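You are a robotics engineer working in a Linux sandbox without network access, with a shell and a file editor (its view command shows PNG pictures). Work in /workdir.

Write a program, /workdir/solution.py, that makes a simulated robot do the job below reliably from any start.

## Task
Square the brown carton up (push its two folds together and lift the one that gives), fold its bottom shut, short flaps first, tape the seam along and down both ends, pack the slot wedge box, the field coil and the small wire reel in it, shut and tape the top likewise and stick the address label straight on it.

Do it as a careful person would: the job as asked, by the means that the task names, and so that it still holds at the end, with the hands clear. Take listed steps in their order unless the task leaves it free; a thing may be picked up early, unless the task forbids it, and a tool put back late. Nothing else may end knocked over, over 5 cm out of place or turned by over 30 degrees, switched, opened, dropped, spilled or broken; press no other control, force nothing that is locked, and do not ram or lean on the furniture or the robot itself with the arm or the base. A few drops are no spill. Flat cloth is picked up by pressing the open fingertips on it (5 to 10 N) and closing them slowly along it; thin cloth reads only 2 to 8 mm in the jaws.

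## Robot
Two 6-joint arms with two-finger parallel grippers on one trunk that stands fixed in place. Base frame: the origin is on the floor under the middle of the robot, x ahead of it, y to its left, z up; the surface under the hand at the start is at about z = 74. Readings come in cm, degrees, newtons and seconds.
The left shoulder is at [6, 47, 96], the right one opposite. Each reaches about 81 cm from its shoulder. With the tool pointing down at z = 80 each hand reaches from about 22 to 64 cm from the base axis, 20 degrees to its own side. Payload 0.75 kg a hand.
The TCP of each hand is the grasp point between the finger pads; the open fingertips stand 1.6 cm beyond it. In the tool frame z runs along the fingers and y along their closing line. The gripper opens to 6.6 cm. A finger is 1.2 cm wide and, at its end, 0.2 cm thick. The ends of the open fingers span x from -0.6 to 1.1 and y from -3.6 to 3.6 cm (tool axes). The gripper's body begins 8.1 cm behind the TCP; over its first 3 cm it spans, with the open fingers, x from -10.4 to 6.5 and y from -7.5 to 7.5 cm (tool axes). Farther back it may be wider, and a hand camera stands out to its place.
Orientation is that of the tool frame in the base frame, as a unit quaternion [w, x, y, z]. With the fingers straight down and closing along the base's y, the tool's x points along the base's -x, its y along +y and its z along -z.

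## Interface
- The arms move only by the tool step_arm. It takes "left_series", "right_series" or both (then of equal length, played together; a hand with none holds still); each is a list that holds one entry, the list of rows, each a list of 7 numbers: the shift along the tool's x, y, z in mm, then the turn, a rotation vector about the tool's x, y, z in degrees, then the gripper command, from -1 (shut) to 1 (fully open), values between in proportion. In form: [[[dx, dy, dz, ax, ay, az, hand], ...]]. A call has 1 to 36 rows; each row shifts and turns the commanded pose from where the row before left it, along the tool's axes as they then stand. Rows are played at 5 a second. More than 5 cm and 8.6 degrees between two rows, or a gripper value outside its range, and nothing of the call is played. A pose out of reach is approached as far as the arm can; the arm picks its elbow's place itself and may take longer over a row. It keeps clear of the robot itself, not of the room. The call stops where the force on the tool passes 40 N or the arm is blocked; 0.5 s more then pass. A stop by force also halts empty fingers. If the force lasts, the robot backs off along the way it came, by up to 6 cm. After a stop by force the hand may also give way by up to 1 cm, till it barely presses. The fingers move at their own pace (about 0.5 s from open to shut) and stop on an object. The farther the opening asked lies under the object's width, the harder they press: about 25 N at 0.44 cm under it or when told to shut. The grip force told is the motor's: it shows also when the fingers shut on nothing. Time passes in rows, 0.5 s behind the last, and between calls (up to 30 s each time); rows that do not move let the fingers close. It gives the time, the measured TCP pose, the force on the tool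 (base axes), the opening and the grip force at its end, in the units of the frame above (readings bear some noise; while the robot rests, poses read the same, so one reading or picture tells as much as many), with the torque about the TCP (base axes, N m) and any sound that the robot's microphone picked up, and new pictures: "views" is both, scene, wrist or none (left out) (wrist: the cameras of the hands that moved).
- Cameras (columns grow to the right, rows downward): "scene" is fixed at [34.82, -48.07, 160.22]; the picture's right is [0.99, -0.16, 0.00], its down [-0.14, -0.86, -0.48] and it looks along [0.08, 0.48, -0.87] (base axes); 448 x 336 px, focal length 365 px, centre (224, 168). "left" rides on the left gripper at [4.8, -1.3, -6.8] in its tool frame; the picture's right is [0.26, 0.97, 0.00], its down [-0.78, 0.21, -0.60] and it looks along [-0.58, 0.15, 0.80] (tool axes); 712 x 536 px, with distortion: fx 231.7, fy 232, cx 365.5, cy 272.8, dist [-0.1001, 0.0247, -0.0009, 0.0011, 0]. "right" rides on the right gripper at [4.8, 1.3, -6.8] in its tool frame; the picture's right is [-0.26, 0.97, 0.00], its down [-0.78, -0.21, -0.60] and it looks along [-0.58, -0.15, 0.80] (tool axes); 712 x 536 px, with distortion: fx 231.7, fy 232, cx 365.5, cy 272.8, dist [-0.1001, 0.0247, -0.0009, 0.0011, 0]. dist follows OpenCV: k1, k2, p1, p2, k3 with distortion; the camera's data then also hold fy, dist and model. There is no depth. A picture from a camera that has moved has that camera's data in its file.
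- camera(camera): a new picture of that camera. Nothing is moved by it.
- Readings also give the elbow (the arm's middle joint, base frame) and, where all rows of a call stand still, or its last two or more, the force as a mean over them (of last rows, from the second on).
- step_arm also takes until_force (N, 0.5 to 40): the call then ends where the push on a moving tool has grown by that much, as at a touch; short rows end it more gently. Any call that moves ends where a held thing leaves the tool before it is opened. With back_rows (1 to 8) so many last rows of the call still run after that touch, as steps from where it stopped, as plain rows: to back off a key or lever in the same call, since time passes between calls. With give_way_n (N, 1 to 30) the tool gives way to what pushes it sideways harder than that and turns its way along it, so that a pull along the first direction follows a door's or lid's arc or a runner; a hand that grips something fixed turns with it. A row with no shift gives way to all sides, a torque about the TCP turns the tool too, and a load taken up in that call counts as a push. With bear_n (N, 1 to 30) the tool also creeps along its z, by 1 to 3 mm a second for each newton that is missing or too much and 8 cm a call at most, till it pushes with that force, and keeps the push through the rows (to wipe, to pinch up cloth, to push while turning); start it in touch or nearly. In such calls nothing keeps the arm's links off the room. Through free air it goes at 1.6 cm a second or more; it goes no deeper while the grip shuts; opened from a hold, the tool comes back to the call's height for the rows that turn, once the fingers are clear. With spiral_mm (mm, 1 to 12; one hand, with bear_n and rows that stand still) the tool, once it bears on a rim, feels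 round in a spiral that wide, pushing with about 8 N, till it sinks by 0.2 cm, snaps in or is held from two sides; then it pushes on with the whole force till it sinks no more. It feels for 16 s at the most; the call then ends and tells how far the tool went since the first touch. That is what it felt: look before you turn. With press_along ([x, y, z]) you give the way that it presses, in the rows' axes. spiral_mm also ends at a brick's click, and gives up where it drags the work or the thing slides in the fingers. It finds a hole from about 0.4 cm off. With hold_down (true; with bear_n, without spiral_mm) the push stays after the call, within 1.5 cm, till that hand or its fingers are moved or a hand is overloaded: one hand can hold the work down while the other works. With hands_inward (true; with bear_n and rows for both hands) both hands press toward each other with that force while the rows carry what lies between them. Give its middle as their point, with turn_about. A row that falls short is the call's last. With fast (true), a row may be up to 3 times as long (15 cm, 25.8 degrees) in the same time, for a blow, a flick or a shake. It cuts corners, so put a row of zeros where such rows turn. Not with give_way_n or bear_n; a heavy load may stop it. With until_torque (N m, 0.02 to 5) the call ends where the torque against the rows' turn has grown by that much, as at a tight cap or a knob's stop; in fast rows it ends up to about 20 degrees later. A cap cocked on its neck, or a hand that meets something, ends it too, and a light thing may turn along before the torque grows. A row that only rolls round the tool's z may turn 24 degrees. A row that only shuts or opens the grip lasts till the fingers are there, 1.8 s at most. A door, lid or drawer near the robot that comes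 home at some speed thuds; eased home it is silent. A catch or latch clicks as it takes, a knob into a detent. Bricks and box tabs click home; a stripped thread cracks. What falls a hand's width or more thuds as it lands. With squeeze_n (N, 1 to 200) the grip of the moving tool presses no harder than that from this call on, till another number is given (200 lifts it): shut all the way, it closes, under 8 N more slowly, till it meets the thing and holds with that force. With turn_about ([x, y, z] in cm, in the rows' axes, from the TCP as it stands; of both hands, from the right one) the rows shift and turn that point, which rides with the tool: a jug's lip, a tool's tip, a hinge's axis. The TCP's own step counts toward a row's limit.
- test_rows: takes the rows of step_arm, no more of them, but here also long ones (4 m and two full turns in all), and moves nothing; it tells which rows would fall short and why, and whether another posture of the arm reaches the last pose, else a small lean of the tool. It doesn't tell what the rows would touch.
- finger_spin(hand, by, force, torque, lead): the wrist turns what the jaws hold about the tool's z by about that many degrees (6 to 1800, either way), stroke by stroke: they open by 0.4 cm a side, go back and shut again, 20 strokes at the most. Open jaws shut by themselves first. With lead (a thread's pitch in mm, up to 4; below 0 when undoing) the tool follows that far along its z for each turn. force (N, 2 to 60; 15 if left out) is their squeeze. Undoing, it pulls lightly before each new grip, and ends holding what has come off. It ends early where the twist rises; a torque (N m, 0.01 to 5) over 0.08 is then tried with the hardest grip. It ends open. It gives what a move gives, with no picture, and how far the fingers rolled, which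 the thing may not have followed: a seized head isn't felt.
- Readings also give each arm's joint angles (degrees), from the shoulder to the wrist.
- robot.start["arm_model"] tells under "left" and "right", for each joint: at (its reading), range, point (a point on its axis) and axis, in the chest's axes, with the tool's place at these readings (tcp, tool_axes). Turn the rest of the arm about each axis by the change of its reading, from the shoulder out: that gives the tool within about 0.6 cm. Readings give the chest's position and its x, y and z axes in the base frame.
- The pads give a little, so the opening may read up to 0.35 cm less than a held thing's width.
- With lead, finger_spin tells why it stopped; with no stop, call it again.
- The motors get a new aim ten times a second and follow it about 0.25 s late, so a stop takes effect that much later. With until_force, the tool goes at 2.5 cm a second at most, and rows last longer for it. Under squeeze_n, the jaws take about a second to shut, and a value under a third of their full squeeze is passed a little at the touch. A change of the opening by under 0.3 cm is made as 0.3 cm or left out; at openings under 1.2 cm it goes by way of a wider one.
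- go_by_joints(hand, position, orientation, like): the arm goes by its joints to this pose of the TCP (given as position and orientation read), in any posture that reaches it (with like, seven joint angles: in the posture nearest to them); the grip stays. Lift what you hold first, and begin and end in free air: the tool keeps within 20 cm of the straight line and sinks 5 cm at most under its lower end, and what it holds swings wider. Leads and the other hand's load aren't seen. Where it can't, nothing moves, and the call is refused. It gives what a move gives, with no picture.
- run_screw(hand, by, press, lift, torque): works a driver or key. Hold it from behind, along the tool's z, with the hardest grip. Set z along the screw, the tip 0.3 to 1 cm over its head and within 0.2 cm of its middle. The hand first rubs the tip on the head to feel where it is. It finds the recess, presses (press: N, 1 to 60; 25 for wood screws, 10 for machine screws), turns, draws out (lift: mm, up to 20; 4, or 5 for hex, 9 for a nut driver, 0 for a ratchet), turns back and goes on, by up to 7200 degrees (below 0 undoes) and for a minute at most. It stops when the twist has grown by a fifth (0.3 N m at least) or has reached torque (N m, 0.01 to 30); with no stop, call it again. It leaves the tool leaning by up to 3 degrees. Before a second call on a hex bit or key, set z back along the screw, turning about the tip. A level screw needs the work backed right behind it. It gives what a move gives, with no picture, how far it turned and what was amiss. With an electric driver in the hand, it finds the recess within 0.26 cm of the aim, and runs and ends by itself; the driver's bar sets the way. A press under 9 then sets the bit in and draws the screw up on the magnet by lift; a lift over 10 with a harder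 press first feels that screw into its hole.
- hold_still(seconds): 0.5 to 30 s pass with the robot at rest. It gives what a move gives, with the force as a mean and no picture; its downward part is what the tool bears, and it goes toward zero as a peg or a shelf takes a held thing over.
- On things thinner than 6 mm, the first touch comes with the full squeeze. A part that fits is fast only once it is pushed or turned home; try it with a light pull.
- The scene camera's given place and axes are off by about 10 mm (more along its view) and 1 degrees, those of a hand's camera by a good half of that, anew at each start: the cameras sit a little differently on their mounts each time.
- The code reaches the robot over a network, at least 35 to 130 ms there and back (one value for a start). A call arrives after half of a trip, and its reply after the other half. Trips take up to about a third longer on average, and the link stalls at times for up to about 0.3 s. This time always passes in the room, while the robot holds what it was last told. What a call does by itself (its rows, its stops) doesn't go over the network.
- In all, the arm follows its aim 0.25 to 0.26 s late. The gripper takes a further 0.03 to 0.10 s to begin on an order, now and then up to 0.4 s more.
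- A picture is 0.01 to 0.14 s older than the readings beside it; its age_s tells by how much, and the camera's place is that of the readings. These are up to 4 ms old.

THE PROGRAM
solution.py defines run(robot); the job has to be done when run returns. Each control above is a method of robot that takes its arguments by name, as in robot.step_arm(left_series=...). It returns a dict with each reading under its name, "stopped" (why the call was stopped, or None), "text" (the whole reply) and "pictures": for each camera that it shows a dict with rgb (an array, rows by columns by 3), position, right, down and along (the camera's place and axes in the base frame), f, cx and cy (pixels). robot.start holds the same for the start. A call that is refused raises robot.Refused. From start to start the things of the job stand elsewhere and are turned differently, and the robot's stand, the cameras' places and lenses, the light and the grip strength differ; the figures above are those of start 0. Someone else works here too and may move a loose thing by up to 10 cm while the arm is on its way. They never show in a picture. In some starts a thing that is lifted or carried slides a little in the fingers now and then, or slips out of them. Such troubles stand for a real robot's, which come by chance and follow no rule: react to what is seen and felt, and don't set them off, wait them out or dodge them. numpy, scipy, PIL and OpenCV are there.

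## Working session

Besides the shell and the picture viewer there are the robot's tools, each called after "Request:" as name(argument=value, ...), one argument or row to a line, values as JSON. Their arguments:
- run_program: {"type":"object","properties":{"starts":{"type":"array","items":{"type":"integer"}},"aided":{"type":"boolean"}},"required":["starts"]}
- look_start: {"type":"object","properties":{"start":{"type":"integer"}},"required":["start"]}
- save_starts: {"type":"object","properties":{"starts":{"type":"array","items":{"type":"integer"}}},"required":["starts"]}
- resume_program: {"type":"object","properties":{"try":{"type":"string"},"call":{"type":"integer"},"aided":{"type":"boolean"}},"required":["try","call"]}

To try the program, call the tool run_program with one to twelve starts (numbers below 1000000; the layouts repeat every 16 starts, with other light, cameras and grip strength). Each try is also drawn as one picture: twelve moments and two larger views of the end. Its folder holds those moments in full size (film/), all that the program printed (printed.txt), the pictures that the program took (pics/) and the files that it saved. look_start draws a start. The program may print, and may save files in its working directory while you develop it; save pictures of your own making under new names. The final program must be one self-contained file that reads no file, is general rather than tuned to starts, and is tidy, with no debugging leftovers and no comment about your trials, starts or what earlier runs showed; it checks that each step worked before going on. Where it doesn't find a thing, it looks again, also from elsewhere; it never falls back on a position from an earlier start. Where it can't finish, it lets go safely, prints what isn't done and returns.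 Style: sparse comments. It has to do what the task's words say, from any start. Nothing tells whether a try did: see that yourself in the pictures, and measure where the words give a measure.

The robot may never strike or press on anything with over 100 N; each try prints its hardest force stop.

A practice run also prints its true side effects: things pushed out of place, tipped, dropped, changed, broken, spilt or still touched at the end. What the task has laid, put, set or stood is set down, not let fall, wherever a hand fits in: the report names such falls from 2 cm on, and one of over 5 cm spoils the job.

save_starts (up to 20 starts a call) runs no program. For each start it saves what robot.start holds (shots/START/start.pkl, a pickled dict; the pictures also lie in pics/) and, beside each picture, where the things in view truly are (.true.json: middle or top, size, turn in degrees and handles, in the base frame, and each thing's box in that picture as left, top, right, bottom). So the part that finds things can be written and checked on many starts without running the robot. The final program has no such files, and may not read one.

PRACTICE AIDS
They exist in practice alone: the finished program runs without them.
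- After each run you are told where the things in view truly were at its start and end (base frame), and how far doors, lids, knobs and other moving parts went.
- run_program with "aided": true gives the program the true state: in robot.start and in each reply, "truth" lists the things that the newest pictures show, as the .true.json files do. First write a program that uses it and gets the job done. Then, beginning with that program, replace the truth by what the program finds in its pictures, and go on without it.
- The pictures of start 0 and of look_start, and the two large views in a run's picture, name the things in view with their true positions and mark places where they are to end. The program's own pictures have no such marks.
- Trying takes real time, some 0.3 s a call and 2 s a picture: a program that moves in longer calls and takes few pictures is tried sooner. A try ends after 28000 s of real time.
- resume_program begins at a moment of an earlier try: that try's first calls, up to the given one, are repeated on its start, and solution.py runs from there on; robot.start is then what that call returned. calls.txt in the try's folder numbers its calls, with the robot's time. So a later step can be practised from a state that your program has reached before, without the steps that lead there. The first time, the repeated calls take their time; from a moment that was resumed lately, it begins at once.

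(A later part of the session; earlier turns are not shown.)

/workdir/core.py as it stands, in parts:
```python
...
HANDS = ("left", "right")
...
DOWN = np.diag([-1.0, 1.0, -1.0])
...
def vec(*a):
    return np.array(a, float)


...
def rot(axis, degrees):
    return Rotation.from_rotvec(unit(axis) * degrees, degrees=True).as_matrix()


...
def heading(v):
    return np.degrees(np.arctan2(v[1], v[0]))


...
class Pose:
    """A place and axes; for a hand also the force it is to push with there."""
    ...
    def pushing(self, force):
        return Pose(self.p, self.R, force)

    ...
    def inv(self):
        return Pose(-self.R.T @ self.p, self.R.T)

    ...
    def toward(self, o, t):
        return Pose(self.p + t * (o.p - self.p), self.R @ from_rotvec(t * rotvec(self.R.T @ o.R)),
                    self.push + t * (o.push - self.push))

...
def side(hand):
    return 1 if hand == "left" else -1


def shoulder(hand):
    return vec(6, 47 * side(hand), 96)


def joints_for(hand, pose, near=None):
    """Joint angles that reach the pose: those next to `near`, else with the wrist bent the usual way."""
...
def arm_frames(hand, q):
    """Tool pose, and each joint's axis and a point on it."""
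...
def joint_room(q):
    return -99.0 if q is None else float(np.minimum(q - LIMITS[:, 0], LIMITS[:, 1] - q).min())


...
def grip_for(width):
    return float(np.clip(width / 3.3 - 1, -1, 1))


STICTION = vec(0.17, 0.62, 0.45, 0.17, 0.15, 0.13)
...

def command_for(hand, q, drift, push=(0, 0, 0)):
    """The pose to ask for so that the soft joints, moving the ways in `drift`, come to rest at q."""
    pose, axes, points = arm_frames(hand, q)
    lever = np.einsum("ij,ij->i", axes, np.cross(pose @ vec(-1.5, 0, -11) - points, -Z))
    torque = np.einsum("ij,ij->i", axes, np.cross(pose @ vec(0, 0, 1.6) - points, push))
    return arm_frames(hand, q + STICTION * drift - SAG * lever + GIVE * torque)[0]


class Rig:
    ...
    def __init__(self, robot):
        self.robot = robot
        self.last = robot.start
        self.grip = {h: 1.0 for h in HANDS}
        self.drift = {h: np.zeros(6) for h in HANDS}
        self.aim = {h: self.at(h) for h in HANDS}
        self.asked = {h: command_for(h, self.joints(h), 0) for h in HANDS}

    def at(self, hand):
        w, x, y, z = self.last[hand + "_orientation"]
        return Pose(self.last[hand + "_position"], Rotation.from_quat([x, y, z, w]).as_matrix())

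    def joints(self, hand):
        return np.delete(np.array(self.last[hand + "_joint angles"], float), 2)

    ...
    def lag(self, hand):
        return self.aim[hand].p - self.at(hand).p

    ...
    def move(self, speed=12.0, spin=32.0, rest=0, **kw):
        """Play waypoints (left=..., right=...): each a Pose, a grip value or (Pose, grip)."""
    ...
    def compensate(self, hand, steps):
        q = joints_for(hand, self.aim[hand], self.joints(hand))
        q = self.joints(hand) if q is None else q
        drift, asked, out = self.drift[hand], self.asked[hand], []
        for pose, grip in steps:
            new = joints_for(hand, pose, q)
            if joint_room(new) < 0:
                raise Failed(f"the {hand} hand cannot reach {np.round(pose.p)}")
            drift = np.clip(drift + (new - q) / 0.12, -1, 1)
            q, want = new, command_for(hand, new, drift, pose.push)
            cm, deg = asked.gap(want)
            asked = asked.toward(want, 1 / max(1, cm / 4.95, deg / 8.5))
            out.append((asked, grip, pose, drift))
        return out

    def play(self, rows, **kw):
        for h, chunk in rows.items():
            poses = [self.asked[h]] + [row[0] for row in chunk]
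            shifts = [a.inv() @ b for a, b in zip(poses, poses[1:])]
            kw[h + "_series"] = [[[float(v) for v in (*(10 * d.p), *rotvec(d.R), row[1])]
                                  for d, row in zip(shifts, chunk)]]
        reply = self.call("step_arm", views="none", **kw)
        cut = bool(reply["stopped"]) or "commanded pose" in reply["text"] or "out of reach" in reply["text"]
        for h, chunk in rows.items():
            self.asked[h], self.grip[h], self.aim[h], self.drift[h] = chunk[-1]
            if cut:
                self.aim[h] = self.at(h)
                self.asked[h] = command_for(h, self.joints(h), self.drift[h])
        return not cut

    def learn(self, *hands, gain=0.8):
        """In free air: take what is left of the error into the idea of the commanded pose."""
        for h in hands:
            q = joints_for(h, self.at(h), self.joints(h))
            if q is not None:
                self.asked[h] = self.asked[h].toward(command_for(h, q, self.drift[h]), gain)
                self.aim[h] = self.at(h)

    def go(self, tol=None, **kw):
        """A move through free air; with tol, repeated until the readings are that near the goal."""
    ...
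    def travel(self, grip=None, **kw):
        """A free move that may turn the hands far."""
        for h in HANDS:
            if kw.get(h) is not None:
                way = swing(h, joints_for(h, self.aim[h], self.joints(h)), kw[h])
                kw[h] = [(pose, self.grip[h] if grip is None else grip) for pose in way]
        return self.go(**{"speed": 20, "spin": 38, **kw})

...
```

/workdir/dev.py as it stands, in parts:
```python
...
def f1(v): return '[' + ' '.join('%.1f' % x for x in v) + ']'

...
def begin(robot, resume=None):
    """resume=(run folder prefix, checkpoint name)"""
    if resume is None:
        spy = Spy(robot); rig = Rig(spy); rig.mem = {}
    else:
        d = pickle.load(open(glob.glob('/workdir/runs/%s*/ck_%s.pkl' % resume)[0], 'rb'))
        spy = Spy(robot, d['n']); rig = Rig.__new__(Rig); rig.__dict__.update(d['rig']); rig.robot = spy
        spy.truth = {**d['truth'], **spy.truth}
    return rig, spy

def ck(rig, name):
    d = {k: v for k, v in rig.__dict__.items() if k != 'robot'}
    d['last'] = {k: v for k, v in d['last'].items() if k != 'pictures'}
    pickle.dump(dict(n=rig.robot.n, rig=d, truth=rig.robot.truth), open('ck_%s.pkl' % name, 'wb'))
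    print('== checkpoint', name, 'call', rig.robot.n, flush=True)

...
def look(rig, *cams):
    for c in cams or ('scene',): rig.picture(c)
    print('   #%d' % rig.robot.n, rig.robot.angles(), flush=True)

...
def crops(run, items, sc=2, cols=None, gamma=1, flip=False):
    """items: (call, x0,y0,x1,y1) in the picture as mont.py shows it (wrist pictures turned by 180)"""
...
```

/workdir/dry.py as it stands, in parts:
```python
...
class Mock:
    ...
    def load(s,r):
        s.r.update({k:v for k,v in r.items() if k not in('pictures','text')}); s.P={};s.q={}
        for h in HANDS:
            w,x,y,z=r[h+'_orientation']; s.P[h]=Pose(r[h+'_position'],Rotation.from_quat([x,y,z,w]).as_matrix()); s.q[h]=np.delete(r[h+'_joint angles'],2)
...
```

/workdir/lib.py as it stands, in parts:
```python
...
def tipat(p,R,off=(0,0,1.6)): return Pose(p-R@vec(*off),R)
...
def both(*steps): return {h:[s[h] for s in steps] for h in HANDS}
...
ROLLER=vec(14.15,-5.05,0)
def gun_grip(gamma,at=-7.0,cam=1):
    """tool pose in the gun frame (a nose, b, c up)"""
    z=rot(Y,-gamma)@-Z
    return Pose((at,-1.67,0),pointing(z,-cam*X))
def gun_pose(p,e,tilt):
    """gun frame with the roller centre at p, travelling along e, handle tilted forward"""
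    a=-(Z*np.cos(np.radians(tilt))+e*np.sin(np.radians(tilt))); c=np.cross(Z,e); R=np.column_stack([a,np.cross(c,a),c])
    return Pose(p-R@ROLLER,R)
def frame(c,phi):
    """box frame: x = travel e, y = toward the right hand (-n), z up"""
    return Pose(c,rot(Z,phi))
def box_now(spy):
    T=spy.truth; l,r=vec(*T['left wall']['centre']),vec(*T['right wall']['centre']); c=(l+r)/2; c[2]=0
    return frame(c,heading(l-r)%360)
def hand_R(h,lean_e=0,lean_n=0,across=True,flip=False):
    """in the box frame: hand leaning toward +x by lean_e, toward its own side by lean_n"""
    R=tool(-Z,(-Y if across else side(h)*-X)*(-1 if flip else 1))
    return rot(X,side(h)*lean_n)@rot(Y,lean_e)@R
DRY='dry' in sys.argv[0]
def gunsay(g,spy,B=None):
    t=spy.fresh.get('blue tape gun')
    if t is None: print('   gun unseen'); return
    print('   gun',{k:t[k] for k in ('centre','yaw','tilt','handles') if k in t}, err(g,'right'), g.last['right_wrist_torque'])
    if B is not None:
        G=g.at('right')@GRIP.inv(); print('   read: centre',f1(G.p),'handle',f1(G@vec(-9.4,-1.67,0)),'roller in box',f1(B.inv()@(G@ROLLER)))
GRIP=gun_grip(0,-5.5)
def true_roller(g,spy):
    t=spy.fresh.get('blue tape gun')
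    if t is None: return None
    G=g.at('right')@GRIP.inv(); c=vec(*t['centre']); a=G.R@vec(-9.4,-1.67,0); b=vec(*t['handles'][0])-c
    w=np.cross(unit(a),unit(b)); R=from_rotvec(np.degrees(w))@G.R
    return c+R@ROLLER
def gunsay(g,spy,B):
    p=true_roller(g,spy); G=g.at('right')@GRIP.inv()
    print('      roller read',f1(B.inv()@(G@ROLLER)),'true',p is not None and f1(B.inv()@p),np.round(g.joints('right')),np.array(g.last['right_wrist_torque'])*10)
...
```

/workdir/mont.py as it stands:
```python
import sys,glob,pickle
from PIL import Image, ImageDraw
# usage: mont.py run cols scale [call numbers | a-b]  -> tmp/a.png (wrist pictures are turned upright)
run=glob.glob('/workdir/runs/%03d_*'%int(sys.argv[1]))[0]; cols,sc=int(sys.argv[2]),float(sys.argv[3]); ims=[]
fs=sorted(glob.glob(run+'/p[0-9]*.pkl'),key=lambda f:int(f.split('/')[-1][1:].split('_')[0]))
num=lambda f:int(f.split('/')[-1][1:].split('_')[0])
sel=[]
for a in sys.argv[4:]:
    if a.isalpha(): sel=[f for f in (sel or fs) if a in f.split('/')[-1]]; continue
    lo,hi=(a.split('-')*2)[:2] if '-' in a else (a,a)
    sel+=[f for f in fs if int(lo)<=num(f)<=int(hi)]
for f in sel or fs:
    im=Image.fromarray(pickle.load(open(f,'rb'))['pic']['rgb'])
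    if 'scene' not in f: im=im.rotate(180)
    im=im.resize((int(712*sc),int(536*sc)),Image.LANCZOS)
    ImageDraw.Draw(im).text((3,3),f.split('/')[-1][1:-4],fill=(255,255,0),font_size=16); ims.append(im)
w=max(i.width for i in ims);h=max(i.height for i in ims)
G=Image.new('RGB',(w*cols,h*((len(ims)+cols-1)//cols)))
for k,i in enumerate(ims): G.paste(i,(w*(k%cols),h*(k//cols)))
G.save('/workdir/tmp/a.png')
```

View /workdir/tmp/a.png

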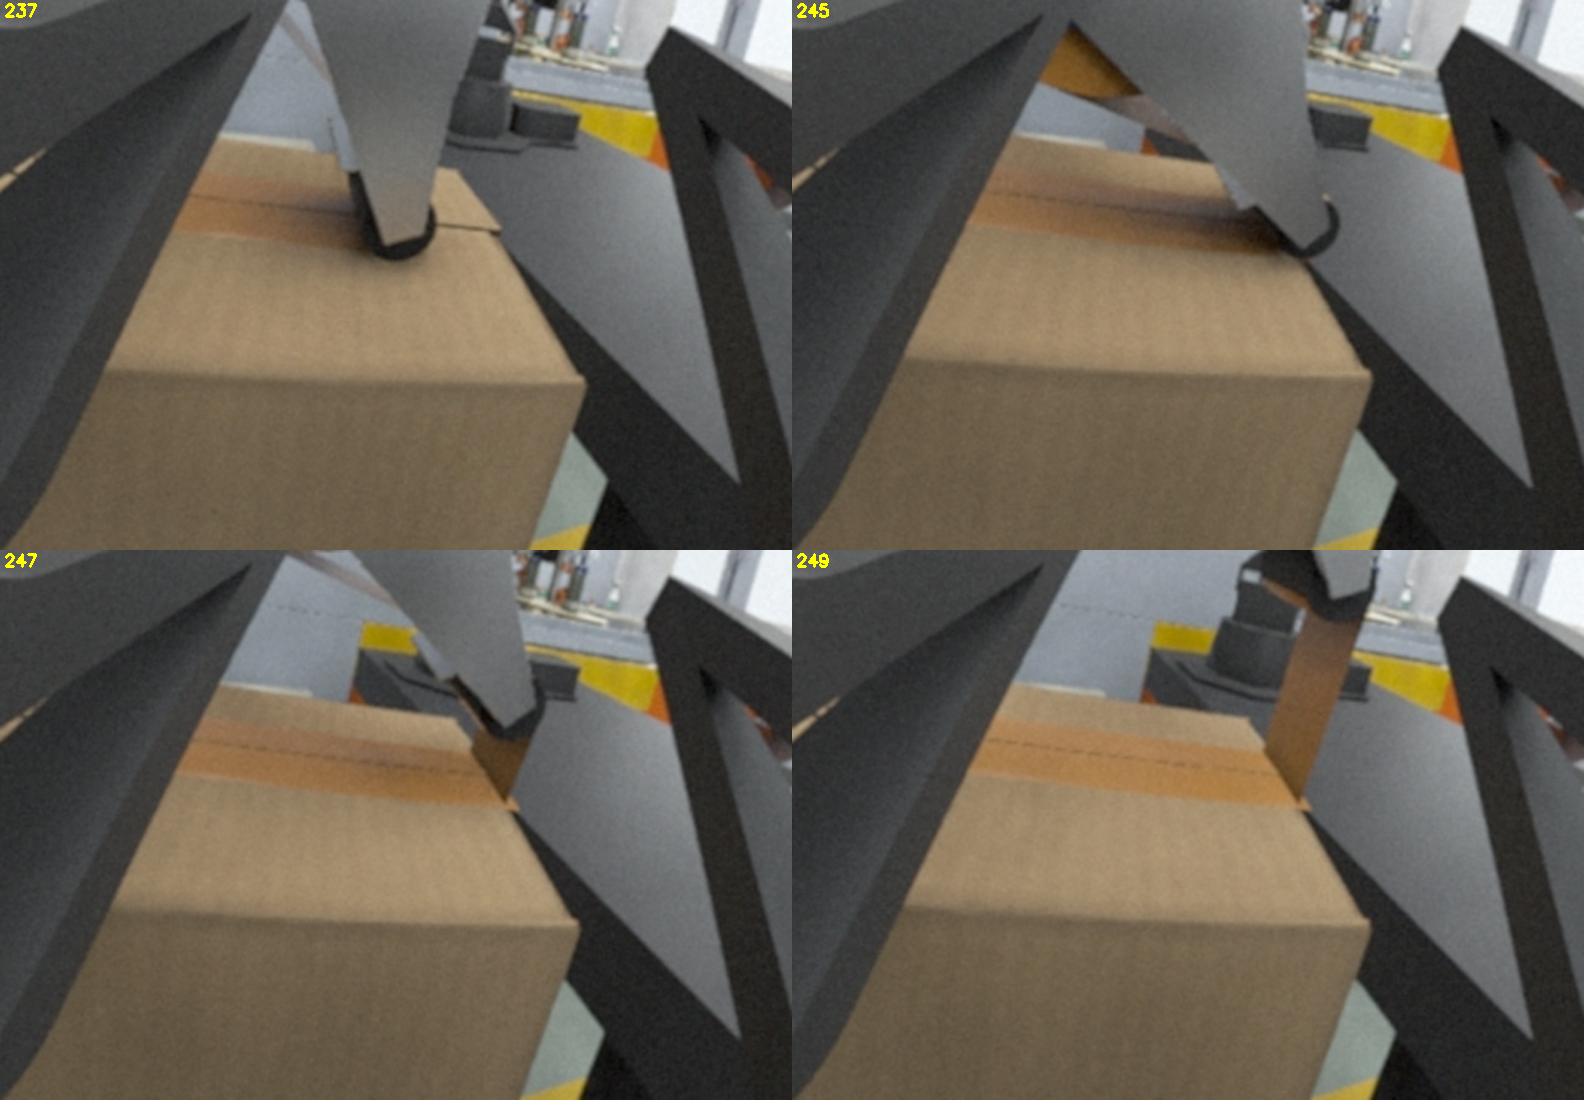

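```bash
cd /workdir && python3 - <<'EOF'
s=open('core.py').read()
s=s.replace('''def command_for(hand, q, drift, push=(0, 0, 0)):''','''def command_for(hand, q, drift, push=(0, 0, 0), load=None):''')
s=s.replace('''    return arm_frames(hand, q + STICTION''','''    if load is not None:
        torque += np.einsum("ij,ij->i", axes, np.cross(pose @ load[1] - points, load[0] * Z))
    return arm_frames(hand, q + STICTION''')
s=s.replace('''        self.aim = {h: self.at(h) for h in HANDS}
''','''        self.load = {h: None for h in HANDS}
        self.aim = {h: self.at(h) for h in HANDS}
''')
s=s.replace("command_for(hand, new, drift, pose.push)","command_for(hand, new, drift, pose.push, self.load[hand])")
s=s.replace("command_for(h, self.joints(h), self.drift[h])","command_for(h, self.joints(h), self.drift[h], load=self.load[h])")
s=s.replace("command_for(h, q, self.drift[h]), gain","command_for(h, q, self.drift[h], load=self.load[h]), gain")
open('core.py','w').write(s)
s=open('dev.py').read()
s=s.replace("        spy.truth = {**d['truth']","        rig.__dict__.setdefault('load',{h:None for h in HANDS})\n        spy.truth = {**d['truth']")
open('dev.py','w').write(s)
s=open('lib.py').read()
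s=s.replace("GRIP=gun_grip(0,-5.5)","GRIP=gun_grip(45,-6,-1)")
open('lib.py','w').write(s)
EOF
cat > exp.py <<'EOF'
from lib import *
def run(robot):
    g,spy=begin(robot,('025','b'))
    P=Pose((56.9,-39.2,76.9),rot(Z,92))@GRIP
    B=frame((38.85,-.55,0),169.8); e=B.R[:,0]; top=91.9; off=np.zeros(3)
    def L(x,z,lean=35): return B@tipat(vec(x,0,z),hand_R('left',lean,0,across=True))
    def G(x,dz,t,F=(0,0,0),n=0): return (gun_pose(B@vec(x,n,top+dz)-off,e,t)@GRIP).pushing(B.R@vec(*F))
    def st(*P,cams=('scene',),**k):
        g.move(right=list(P),speed=4,**k); look(g,*cams); gunsay(g,spy,B)
    def cal():
        p=None if DRY else true_roller(g,spy)
        if p is not None: off[:]=p-(g.at('right')@GRIP.inv())@ROLLER
        print('   off',off)
    g.travel(grip=.5,right=P+10*Z,left=Pose((36,10,106),DOWN)); g.go(tol=.25,right=P+4*Z)
    look(g,'scene','right')
    g.go(right=P,speed=6,tol=.25)
    g.move(right=-1.,rest=3); look(g,'right')
    g.load['right']=(4.5,GRIP.inv()@vec(2,0,0))
    g.move(right=P+4*Z,speed=4); look(g,'scene','right'); gunsay(g,spy,B)
    g.go(right=P+22*Z,speed=10); look(g,'scene'); gunsay(g,spy,B)
    g.travel(left=L(-1,top+9),grip=1.); g.go(left=L(-1,top+6),tol=.25)
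    g.move(left=[L(-1,top+.3),L(-1,top).pushing(-13*Z)],speed=5)
    g.travel(right=G(-14,3,10)+vec(-2,-14,0),spin=25,speed=12); look(g); gunsay(g,spy,B); cal()
    g.go(right=[G(-14,3,10),G(-14,-2,10)],speed=8); look(g,'left','scene'); gunsay(g,spy,B); cal()
    g.go(right=G(-13.5,-5,10),speed=5,tol=.3); look(g,'left','right','scene'); gunsay(g,spy,B); cal()
    g.mem['off']=off
    ck(g,'a')
EOF
python3 dry.py 8
```

```text
resume at call 162
Traceback (most recent call last):
  File "/workdir/dry.py", line 56, in <module>
    with contextlib.redirect_stdout(io.StringIO() if len(sys.argv)<3 else sys.stdout): exp.run(m)
                                                                                       ~~~~~~~^^^
  File "/workdir/exp.py", line 24, in run
    g.go(right=[G(-14,3,10),G(-14,-2,10)],speed=8); look(g,'left','scene'); gunsay(g,spy,B); cal()
    ~~~~^^^^^^^^^^^^^^^^^^^^^^^^^^^^^^^^^^^^^^^^^^
  File "/workdir/core.py", line 284, in go
    done = self.move(**kw)
  File "/workdir/core.py", line 235, in move
    rows = {h: self.compensate(h, steps[h] + [now[h]] * rest) for h in ways}
               ~~~~~~~~~~~~~~~^^^^^^^^^^^^^^^^^^^^^^^^^^^^^^^
  File "/workdir/core.py", line 250, in compensate
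    raise Failed(f"the {hand} hand cannot reach {np.round(pose.p)}")
core.Failed: the right hand cannot reach [ 52.  -3. 115.]
```

```bash
cd /workdir && python3 - <<'EOF'
from lib import *
def m(h,P):
    d=60.59-np.linalg.norm(P.p-20*P.R[:,2]-shoulder(h)); q=joints_for(h,P)
    if q is None: return d
    return min(d,joint_room(q)/4,(q[4]-10)/3,(q[1]+15)/3)
def best(h,Ps): return max(m(h,P) for P in Ps)
for phi in (120,135,145,155):
  for c in ((36,0),(36,-4),(36,-8),(39,-4)):
    B=frame((*c,0),phi); e=B.R[:,0]; top=91.9
    gun=[m('right',gun_pose(B@vec(x,0,top+dz),e,t)@gun_grip(45,-6,-1)) for x,dz,t in ((-14,-5,10),(-12,3,10),(0,1.2,15),(12,2,45),(13,-6,50),(16,-2,10))]
    sh=[best(h,[B@tipat(vec(side(h)*x,0,z),hand_R(h,side(h)*l,0,False,f)) for f in (0,1)]) for h in HANDS for x,z,l in ((15.5,99,15),(8.6,88.3,5),(8.6,100,10))]
    lg=[best(h,[B@tipat(vec(side(h)*3,-side(h)*y,z),hand_R(h,side(h)*15,20,True,f)) for f in (0,1)]) for h in HANDS for y,z in ((10,101),(2,92))]
    hold=[m('left',B@tipat(vec(x,y,z),hand_R('left',le,ln,True))) for x,y,z,le,ln in ((-1,0,99,35,0),(-1,0,92,35,0),(0,-4,92,0,35))]
    print(phi,c,'gun',f1(gun),'short',f1(sh),'long',f1(lg),'hold',f1(hold))
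EOF
```

```text
120 (36, 0) gun [6.6 7.1 4.1 -12.9 -12.9 -2.8] short [4.6 11.6 10.0 5.5 7.0 3.4] long [3.9 9.6 5.7 11.6] hold [11.0 7.3 0.2]
120 (36, -4) gun [4.7 5.0 7.2 -9.1 -9.0 0.8] short [6.7 10.0 7.4 7.4 9.8 5.9] long [1.7 6.8 3.7 9.8] hold [8.5 8.6 -2.4]
120 (36, -8) gun [2.9 3.0 7.5 -5.4 -5.1 4.2] short [8.9 6.6 4.3 9.2 11.2 8.2] long [-0.8 3.8 1.7 8.1] hold [5.3 7.5 -5.2]
120 (39, -4) gun [6.0 6.3 6.2 -9.2 -9.0 0.3] short [7.7 8.4 6.0 5.1 7.6 3.9] long [-0.5 4.9 4.8 10.9] hold [7.1 9.3 -4.6]
135 (36, 0) gun [8.0 8.1 6.7 -5.2 -4.6 2.6] short [5.1 11.5 10.0 0.5 4.4 0.6] long [8.3 11.6 6.2 11.8] hold [11.3 8.0 4.3]
135 (36, -4) gun [6.2 6.1 7.9 -1.5 -0.7 6.0] short [7.3 9.6 6.9 2.5 7.1 3.0] long [6.0 9.1 4.4 10.8] hold [8.1 9.6 1.7]
135 (36, -8) gun [4.7 4.4 5.5 2.1 3.1 9.4] short [9.7 6.1 3.7 4.3 9.7 5.3] long [3.5 6.1 2.7 9.2] hold [4.8 7.0 -1.1]
135 (39, -4) gun [7.7 7.6 8.7 -1.4 -0.5 5.6] short [8.1 8.2 5.7 0.1 5.0 1.0] long [4.0 7.3 5.7 12.1] hold [6.8 9.1 -0.5]
145 (36, 0) gun [9.4 6.9 8.1 0.2 1.5 6.1] short [6.1 11.2 9.3 -2.8 2.6 -1.4] long [9.8 12.1 7.2 11.1] hold [10.7 9.6 7.0]
145 (36, -4) gun [7.7 7.4 6.8 3.8 5.3 9.4] short [8.5 8.9 6.2 -0.7 5.4 1.1] long [8.6 10.3 5.5 11.8] hold [7.4 9.7 4.4]
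145 (36, -8) gun [6.2 5.7 4.5 7.4 9.1 6.8] short [9.9 5.4 2.9 1.2 8.0 3.4] long [6.0 7.2 4.0 10.2] hold [4.0 6.1 1.7]
145 (39, -4) gun [9.3 7.3 7.8 4.1 5.7 9.0] short [9.1 7.6 5.0 -3.1 3.2 -1.0] long [6.6 8.6 6.9 11.4] hold [6.1 8.4 2.3]
155 (36, 0) gun [8.8 5.1 8.5 5.8 7.8 9.4] short [7.7 10.7 8.3 -6.0 0.9 -3.3] long [8.2 11.5 8.7 9.3] hold [9.6 11.0 9.8]
155 (36, -4) gun [9.5 7.2 6.1 9.3 11.0 6.8] short [10.1 7.9 5.0 -3.8 3.7 -0.8] long [10.0 11.1 7.0 11.6] hold [6.3 8.6 7.1]
155 (36, -8) gun [8.1 7.4 3.9 8.5 11.3 4.3] short [7.6 4.3 1.7 -1.8 6.3 1.6] long [8.1 7.9 5.6 11.4] hold [2.8 5.0 4.4]
155 (39, -4) gun [8.9 5.3 7.2 9.6 11.2 7.2] short [10.3 6.6 3.9 -6.1 1.6 -2.8] long [8.9 9.4 8.6 9.9] hold [5.1 7.3 5.0]
```

```bash
cd /workdir
cat > exp.py <<'EOF'
from lib import *
def run(robot):
    g,spy=begin(robot,('022','a'))
    B=box_now(spy); print(B.p,heading(B.R[:,0]))
    def pin(B,z): return {h:B@Pose((side(h)*4,-side(h)*7.4,z),hand_R(h,side(h)*15,0)) for h in HANDS}
    g.travel(grip=.2,**pin(B,103.5)); g.go(tol=.3,**pin(B,97.8),speed=7)
    g.move(left=-1.,right=-1.,rest=3)
    T=frame((37,-4,0),145)
    g.move(speed=8,spin=20,**both(pin(B,98.8),*[pin(B.toward(T,t),98.8) for t in (.25,.5,.75,1)],pin(T,97.8)))
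    g.move(left=.2,right=.2,rest=2); g.go(**pin(T,104)); look(g)
    ck(g,'a')
    B=T if DRY else box_now(spy); print(B.p,heading(B.R[:,0]))
    def S(e,z,w=6.6): return {h:(B@tipat(vec(side(h)*e,0,z),hand_R(h,side(h)*(12 if h=='left' else 0),0,across=False)),grip_for(w)) for h in HANDS}
    g.travel(grip=1.,**{h:p for h,(p,_) in S(9,101).items()})
    g.move(speed=7,**both(S(8.6,93),S(8.6,88.3))); look(g)
    g.move(speed=4,rest=1,**S(9.3,88.3,4)); g.move(speed=4,rest=1,**S(10.3,88.3,2)); look(g)
    g.move(rest=1,**S(8.6,88.3)); g.go(**S(8.6,101)); look(g)
    B=T if DRY else box_now(spy); print(B.p,heading(B.R[:,0]))
    def A(ang,r=5.3,lean=25,out=0):
        a=np.radians(ang)
        return {h:B@tipat(vec(side(h)*1.5,-side(h)*(7.4-r*np.sin(a)+(.5+out)*np.cos(a)),91.8+r*np.cos(a)+(.45+out)*np.sin(a)),hand_R(h,side(h)*12,lean,across=True)) for h in HANDS}
    g.travel(grip=-1.,**{h:p+5*Z for h,p in A(0,out=2).items()})
    g.go(**A(0,out=2))
    g.move(speed=7,**both(*[A(a) for a in (0,15,30,45,60,75,90,93)])); look(g)
    g.go(**{h:p+9*Z for h,p in A(90).items()}); look(g)
    ck(g,'b')
EOF
python3 dry.py 8
```

```text
dry ok: calls 127 rows 122resume at call 105
```

Request:
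resume_program(
  try="022_start8",
  call=105,
  aided=true,
)

```text
start 8: the program ran to its end; ended at 151 s after 22 calls; force stops 0; side effects: none; picture: runs/034_start8/film.png
truly, at the start (base frame, cm): brown carton middle [46.4, 6.7, 74.2], turned -86.0 degrees; slot wedge box middle [42.7, 32.4, 76.1], turned -86.0 degrees; brown carton inside top [42.0, 6.4, 81.8], turned -86.0 degrees; field coil middle [51.3, 37.8, 76.2], turned -86.0 degrees; small wire reel middle [52.0, 28.0, 76.5], turned -86.0 degrees; address label middle [35.3, -33.2, 81.5], turned -82.0 degrees; packing board middle [47.5, 32.7, 74.3], turned -86.0 degrees; brown carton back bottom flap middle [38.6, -8.8, 75.1], turned to 0.0 degrees (shut 90.0, open 0.0); brown carton back wall middle [47.5, -8.2, 75.1], turned to 178.0 degrees (shut 90.0, open 0.0); brown carton front bottom flap middle [37.6, 6.1, 74.2], turned to 0.0 degrees (shut 90.0, open 0.0); brown carton left bottom flap middle [37.8, 9.2, 74.8], turned to 0.0 degrees (shut 90.0, open 0.0); brown carton left wall middle [46.2, 9.8, 74.8], turned to 2.0 degrees (shut 90.0, open 0.0); label feeder middle [38.6, -32.7, 77.7], turned -82.0 degrees; brown carton back top flap middle [56.4, -7.6, 75.1], turned to 0.0 degrees (shut 90.0, open 0.0); brown carton left top flap middle [54.7, 10.4, 74.8], turned to 0.0 degrees (shut 90.0, open 0.0); brown carton front top flap middle [55.3, 7.4, 74.2], turned to 0.0 degrees (shut 90.0, open 0.0)
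truly, at the end (base frame, cm): brown carton middle [31.3, -16.5, 86.6], turned -28.0 degrees; slot wedge box middle [44.6, 35.0, 76.1], turned -96.0 degrees; brown carton inside top [34.9, -9.8, 91.1], turned -28.0 degrees; field coil middle [54.0, 38.8, 76.2], turned -96.0 degrees; small wire reel middle [53.0, 29.1, 76.5], turned -97.0 degrees; address label middle [35.3, -33.2, 81.5], turned -82.0 degrees; brown carton back bottom flap middle [39.0, -3.7, 95.5], turned to 6.0 degrees (shut 90.0, open 0.0); brown carton front bottom flap middle [32.5, -14.3, 94.6], turned to 41.4 degrees (shut 90.0, open 0.0); brown carton right bottom flap middle [41.3, -13.1, 91.5], turned to 87.4 degrees (shut 90.0, open 0.0); brown carton left bottom flap middle [29.1, -6.8, 91.4], turned to 88.5 degrees (shut 90.0, open 0.0); brown carton back wall middle [39.1, -3.3, 86.6], turned to 92.5 degrees (shut 90.0, open 0.0); brown carton left wall middle [25.8, -4.9, 86.6], turned to 87.5 degrees (shut 90.0, open 0.0); brown carton back top flap middle [39.2, -3.3, 77.8], turned to -1.3 degrees (shut 90.0, open 0.0); brown carton front top flap middle [31.3, -16.5, 77.8], turned to 1.5 degrees (shut 90.0, open 0.0); brown carton left top flap middle [25.8, -4.9, 78.2], turned to 0.4 degrees (shut 90.0, open 0.0); label feeder middle [38.6, -32.7, 77.7], turned -82.0 degrees
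truly, parts that move: brown carton back bottom flap turns from 90 (shut) to 0 (open) degrees: 0 at the start, -13.8 to 6 on the way, 6 at the end; brown carton back wall turns from 90 (shut) to 0 (open) degrees: 178 at the start, 45 to 178 on the way, 92.5 at the end; brown carton front bottom flap turns from 90 (shut) to 0 (open) degrees: 0 at the start, -13.3 to 41.6 on the way, 41.4 at the end; brown carton left bottom flap turns from 90 (shut) to 0 (open) degrees: 0 at the start, -4.6 to 146.2 on the way, 88.5 at the end; brown carton left wall turns from 90 (shut) to 0 (open) degrees: 2 at the start, 2 to 135.1 on the way, 87.5 at the end; brown carton back top flap turns from 90 (shut) to 0 (open) degrees: 0 at the start, -1.3 to 11.1 on the way, -1.3 at the end; brown carton left top flap turns from 90 (shut) to 0 (open) degrees: 0 at the start, 0 to 0.5 on the way, 0.4 at the end; brown carton front top flap turns from 90 (shut) to 0 (open) degrees: 0 at the start, -5.6 to 5.2 on the way, 1.5 at the end
[35.2 -1.   0. ] 106.90515809863567
#106 mv t=117.3 | L[41.0 5.1 103.6] F[-12 12 -7] w4.0 | R[29.1 -7.0 103.3] F[-7 -10 -6] w4.0
#107 mv t=118.8 | L[41.0 5.0 97.6] F[3 -2 4] w4.0 | R[29.2 -6.8 97.8] F[1 2 4] w4.0
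#108 mv t=120.2 | L[41.3 5.3 97.5] F[5 -4 6] w0.2 | R[29.1 -6.9 97.7] F[1 1 7] w0.2
#109 mv t=123.6 | L[38.4 4.6 97.6] F[5 -5 4] w0.2 | R[36.3 -12.5 98.2] F[5 4 10] w0.2
#110 mv t=125.0 | L[38.0 4.3 97.5] F[-2 6 -1] w3.9 | R[36.3 -12.5 98.0] F[1 1 4] w3.9
#111 mv t=126.2 | L[37.9 4.2 104.1] F[-9 14 -6] w3.9 | R[36.5 -12.5 103.7] F[-1 -2 -6] w3.9
   #112 babf=1 batf=1.1 baw=90.3 frbf=1.4 frtf=1 lebf=66.7 lew=89.7 ribf=66.1 ritf=1 riw=89.7 | carton [33.5 -10.3 86.6] yaw -38 tilt 90
== checkpoint a call 112
[38.2 -4.2  0. ] 142.43140797117252
#113 mv t=131.9 | L[30.8 1.6 102.2] F[5 -10 0] w6.6 | R[45.1 -9.7 103.0] F[-14 -14 -7] w6.6
#114 mv t=134.6 | L[31.4 1.2 90.4] F[0 -1 6] w6.6 | R[45.0 -9.4 90.3] F[2 2 7] w6.6
   #115 babf=1 batf=1 baw=90.4 frbf=1.4 lebf=106.7 lew=89.6 ribf=121.1 ritf=1 riw=89.6 | carton [33.5 -10.3 86.6] yaw -38 tilt 90
#116 mv t=135.7 | L[31.0 1.5 90.2] F[9 -15 -1] w3.9 | R[45.8 -10.0 90.2] F[-14 -12 -0] w4.1
#117 mv t=136.8 | L[30.1 2.1 89.9] F[8 -15 -1] w2.1 | R[46.4 -10.4 90.2] F[-15 -13 -0] w2.1
   #118 babf=1 baw=93.9 frbf=1.4 lebf=146.2 lew=86.1 ribf=150.5 ritf=1 riw=86.1 | carton [33.4 -10.2 86.6] yaw -37 tilt 90
#119 mv t=138.4 | L[31.3 0.9 90.5] F[-8 12 -0] w6.6 | R[44.9 -9.4 89.7] F[16 15 2] w6.6
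#120 mv t=140.2 | L[31.3 1.1 102.9] F[-4 7 -6] w6.6 | R[44.9 -9.4 102.5] F[-14 -14 -6] w6.6
   #121 baw=92.5 frbf=1.4 lebf=85.9 lew=87.5 ribf=84.6 ritf=1 riw=87.5 | carton [33.8 -10.5 86.6] yaw -37 tilt 90
[38.7 -4.6  0. ] 142.59464336859145
#122 mv t=145.7 | L[43.7 5.1 103.8] F[-14 12 -5] w0.0 | R[34.0 -14.1 103.6] F[10 8 3] w0.0
#123 mv t=146.8 | L[43.7 5.0 97.9] F[10 -7 3] w0.0 | R[33.6 -14.0 98.7] F[1 2 5] w0.0
#124 mv t=149.2 | L[38.4 -1.8 93.9] F[1 -2 4] w0.0 | R[38.5 -7.9 93.4] F[2 0 5] w0.0
   #125 babf=6 batf=-1.3 baw=92.5 frbf=41.5 frtf=1.5 lebf=88.5 lew=87.5 ribf=87.4 ritf=1 riw=87.5 | carton [31.3 -16.5 86.6] yaw -28 tilt 90
#126 mv t=150.6 | L[38.8 -1.7 103.2] F[-13 14 -6] w0.0 | R[38.6 -8.0 102.5] F[1 2 -7] w0.0
   #127 babf=6 batf=-1.3 baw=92.5 frbf=41.4 frtf=1.5 lebf=88.5 lew=87.5 ribf=87.4 ritf=1 riw=87.5 | carton [31.3 -16.5 86.6] yaw -28 tilt 90
== checkpoint b call 127
```

```bash
cd /workdir && python3 - <<'EOF'
s=open('exp.py').read()
a=s.index("    B=box_now(spy); print"); b=s.index("    B=T if DRY")
s=s[:a]+"    T=frame((37,-4,0),145)\n"+s[b:]
s=s.replace("('022','a')","('034','a')").replace("g.move(speed=4,rest=1,**S(10.3,88.3,2))","g.move(speed=4,rest=1,**S(10.1,88.3,2.4)); g.move(speed=4,rest=2,**S(10.2,88.3,1))")
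open('exp.py','w').write(s)
EOF
python3 dry.py 8
```

```text
dry ok: calls 128 rows 84resume at call 112
```

Request:
resume_program(
  try="034_start8",
  call=112,
  aided=true,
)

```text
start 8: the program ran to its end; ended at 152 s after 16 calls; force stops 0; side effects: none; picture: runs/035_start8/film.png
truly, at the start (base frame, cm): brown carton middle [46.4, 6.7, 74.2], turned -86.0 degrees; slot wedge box middle [42.7, 32.4, 76.1], turned -86.0 degrees; brown carton inside top [42.0, 6.4, 81.8], turned -86.0 degrees; field coil middle [51.3, 37.8, 76.2], turned -86.0 degrees; small wire reel middle [52.0, 28.0, 76.5], turned -86.0 degrees; address label middle [35.3, -33.2, 81.5], turned -82.0 degrees; packing board middle [47.5, 32.7, 74.3], turned -86.0 degrees; brown carton back bottom flap middle [38.6, -8.8, 75.1], turned to 0.0 degrees (shut 90.0, open 0.0); brown carton back wall middle [47.5, -8.2, 75.1], turned to 178.0 degrees (shut 90.0, open 0.0); brown carton front bottom flap middle [37.6, 6.1, 74.2], turned to 0.0 degrees (shut 90.0, open 0.0); brown carton left bottom flap middle [37.8, 9.2, 74.8], turned to 0.0 degrees (shut 90.0, open 0.0); brown carton left wall middle [46.2, 9.8, 74.8], turned to 2.0 degrees (shut 90.0, open 0.0); label feeder middle [38.6, -32.7, 77.7], turned -82.0 degrees; brown carton back top flap middle [56.4, -7.6, 75.1], turned to 0.0 degrees (shut 90.0, open 0.0); brown carton left top flap middle [54.7, 10.4, 74.8], turned to 0.0 degrees (shut 90.0, open 0.0); brown carton front top flap middle [55.3, 7.4, 74.2], turned to 0.0 degrees (shut 90.0, open 0.0)
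truly, at the end (base frame, cm): brown carton middle [33.7, -11.5, 86.6], turned -32.0 degrees; slot wedge box middle [44.6, 35.0, 76.1], turned -96.0 degrees; brown carton inside top [37.7, -4.9, 91.1], turned -32.0 degrees; field coil middle [54.0, 38.8, 76.2], turned -96.0 degrees; small wire reel middle [53.0, 29.1, 76.5], turned -97.0 degrees; address label middle [35.3, -33.2, 81.5], turned -82.0 degrees; brown carton back bottom flap middle [41.0, -0.8, 94.6], turned to 40.4 degrees (shut 90.0, open 0.0); brown carton front bottom flap middle [35.1, -9.2, 94.4], turned to 44.9 degrees (shut 90.0, open 0.0); brown carton right bottom flap middle [43.9, -8.5, 91.2], turned to 91.3 degrees (shut 90.0, open 0.0); brown carton left bottom flap middle [32.0, -1.6, 91.2], turned to 91.2 degrees (shut 90.0, open 0.0); brown carton back wall middle [42.2, 1.3, 86.6], turned to 92.6 degrees (shut 90.0, open 0.0); brown carton right wall middle [47.1, -10.7, 86.6], turned to 87.4 degrees (shut 90.0, open 0.0); brown carton left wall middle [28.9, 0.5, 86.6], turned to 87.4 degrees (shut 90.0, open 0.0); brown carton front top flap middle [33.7, -11.4, 77.8], turned to 1.5 degrees (shut 90.0, open 0.0); brown carton back top flap middle [42.3, 1.3, 77.8], turned to -0.4 degrees (shut 90.0, open 0.0); brown carton right top flap middle [47.0, -10.6, 78.2], turned to 1.0 degrees (shut 90.0, open 0.0)
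truly, parts that move: brown carton back bottom flap turns from 90 (shut) to 0 (open) degrees: 0 at the start, -1.4 to 83 on the way, 40.4 at the end; brown carton back wall turns from 90 (shut) to 0 (open) degrees: 178 at the start, 90.3 to 178 on the way, 92.6 at the end; brown carton front bottom flap turns from 90 (shut) to 0 (open) degrees: 0 at the start, -1.4 to 90.4 on the way, 44.9 at the end; brown carton left bottom flap turns from 90 (shut) to 0 (open) degrees: 0 at the start, 0 to 168.3 on the way, 91.2 at the end; brown carton left wall turns from 90 (shut) to 0 (open) degrees: 2 at the start, 2 to 89.7 on the way, 87.4 at the end; brown carton back top flap turns from 90 (shut) to 0 (open) degrees: 0 at the start, -0.4 to 1.1 on the way, -0.4 at the end; brown carton left top flap turns from 90 (shut) to 0 (open) degrees: 0 at the start, 0 to 0.5 on the way, 0.4 at the end; brown carton front top flap turns from 90 (shut) to 0 (open) degrees: 0 at the start, 0 to 2.9 on the way, 1.5 at the end
[38.2 -4.2  0. ] 142.43140797117252
#113 mv t=131.7 | L[31.0 1.6 102.4] F[7 -14 2] w6.6 | R[45.1 -9.7 103.0] F[1 1 3] w6.6
#114 mv t=134.5 | L[31.3 1.1 90.3] F[1 -1 5] w6.6 | R[45.0 -9.5 90.2] F[4 3 8] w6.6
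   #115 babf=1 baw=90.3 frbf=1.4 lebf=107.5 lew=89.7 ribf=122.1 ritf=1 riw=89.7 | carton [33.5 -10.3 86.6] yaw -38 tilt 90
#116 mv t=136.0 | L[30.7 1.4 90.3] F[7 -14 0] w4.0 | R[45.8 -10.0 90.1] F[-15 -13 -0] w4.1
#117 mv t=137.2 | L[30.1 2.0 90.1] F[8 -16 1] w2.4 | R[46.2 -10.2 90.2] F[-14 -12 0] w2.5
#118 mv t=139.0 | L[29.6 2.0 89.9] F[4 -8 2] w0.9 | R[46.9 -10.9 90.2] F[4 3 1] w1.1 stopped in row 3 (left hand): the held thing left the tool; the commanded pose is now the measured one
   #119 baw=94.5 frbf=1.4 lebf=168.3 lew=85.5 ribf=167.3 ritf=1 riw=85.5 | carton [33.5 -10.6 86.6] yaw -37 tilt 90
#120 mv t=140.2 | L[31.2 1.2 89.6] F[-5 11 0] w6.6 | R[44.8 -9.3 89.9] F[18 17 1] w6.6
#121 mv t=142.0 | L[31.4 1.2 101.7] F[-3 4 -6] w6.6 | R[44.6 -9.3 102.9] F[-14 -14 -6] w6.6
   #122 baw=92.6 frbf=1.4 lebf=99.7 lew=87.4 ribf=100.5 ritf=1 riw=87.4 | carton [33.4 -10.5 86.6] yaw -38 tilt 90
[38.3 -4.6  0. ] 142.21902082486966
#123 mv t=147.4 | L[43.5 5.0 103.9] F[-12 10 -4] w0.0 | R[33.5 -14.2 103.6] F[10 8 3] w0.0
#124 mv t=148.6 | L[43.4 4.8 98.2] F[12 -8 2] w0.0 | R[33.2 -14.1 98.5] F[1 1 5] w0.0
#125 mv t=150.9 | L[41.2 0.1 94.6] F[8 1 9] w0.0 | R[38.6 -8.1 93.9] F[1 -3 10] w0.0
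   #126 babf=83 baw=92.4 frbf=90.4 frtf=1.5 lebf=92.5 lew=87.6 ribf=91.7 ritf=1 riw=87.6 | carton [34.1 -10.1 86.6] yaw -38 tilt 90
#127 mv t=152.3 | L[38.6 -1.4 103.1] F[-13 15 -6] w0.0 | R[38.1 -8.0 102.5] F[1 0 -6] w0.0
   #128 babf=40.4 baw=92.6 frbf=44.9 frtf=1.5 lebf=91.2 lew=87.4 ribf=91.3 ritf=1 riw=87.4 | carton [33.7 -11.5 86.6] yaw -32 tilt 90
== checkpoint b call 128
```

```bash
cd /workdir && python3 - <<'EOF'
from dev import *
crops(35,[(n,100,40,330,260) for n in (122,126,128)],2.5,3,.7)
EOF
```

```text
(no output)
```

View /workdir/tmp/a.png

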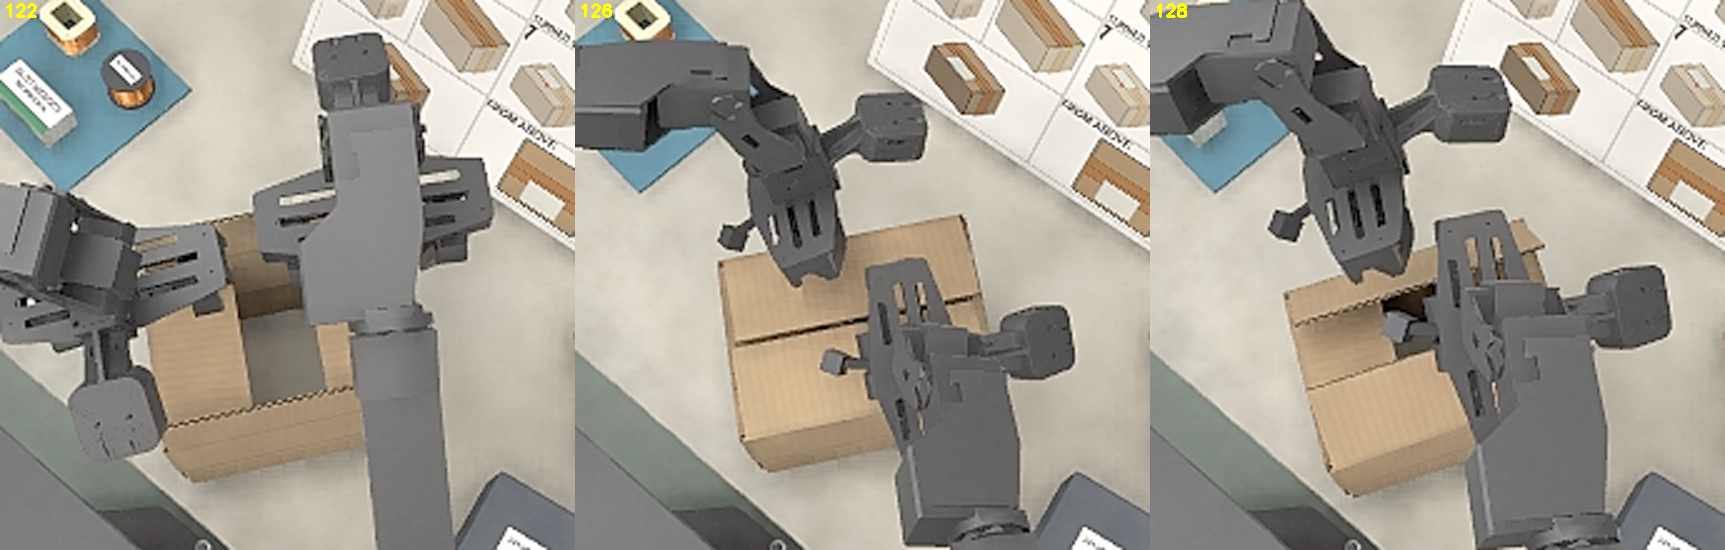

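```bash
cd /workdir && python3 - <<'EOF'
s=open('exp.py').read()
a=s.index("    def A(ang")
s=s[:a]+'''    ck(g,'a')
    def A(h,ang,r=5.4,out=0):
        a=np.radians(ang); y=-side(h)*(7.4-r*np.sin(a)+(.5+out)*np.cos(a)); z=91.8+r*np.cos(a)+(.4+out)*np.sin(a)
        if h=='right': return B@tipat(vec(-5,y,z),hand_R(h,-5,25,across=False))
        return B@tipat(vec(3,y,z),hand_R(h,25,0,across=True),(0,0,1.6))+B.R[:,1]*3.1
    def AA(l,r,**k): return dict(left=(A('left',l,4.6 if l>60 else 5.2,**k),1.),right=(A('right',r,**k),-1.))
    g.travel(**{h:p+5*Z for h,(p,_) in AA(0,0,out=2).items()})
    g.go(**AA(0,0,out=2))
    for l,r in ((0,0),(8,25),(17,50),(28,70),(45,85),(68,90),(90,90)):
        g.move(speed=7,**AA(l,r)); look(g); print('     ',f1(B.R.T@g.lag('left')),f1(B.R.T@g.lag('right')))
    g.move(left=g.aim['left'].pushing(-12*Z)); g.go(right=g.aim['right']+9*Z); look(g,'scene','left')
    ck(g,'b')
'''
open('exp.py','w').write(s)
EOF
python3 dry.py 8
```

```text
dry ok: calls 142 rows 84resume at call 112
```

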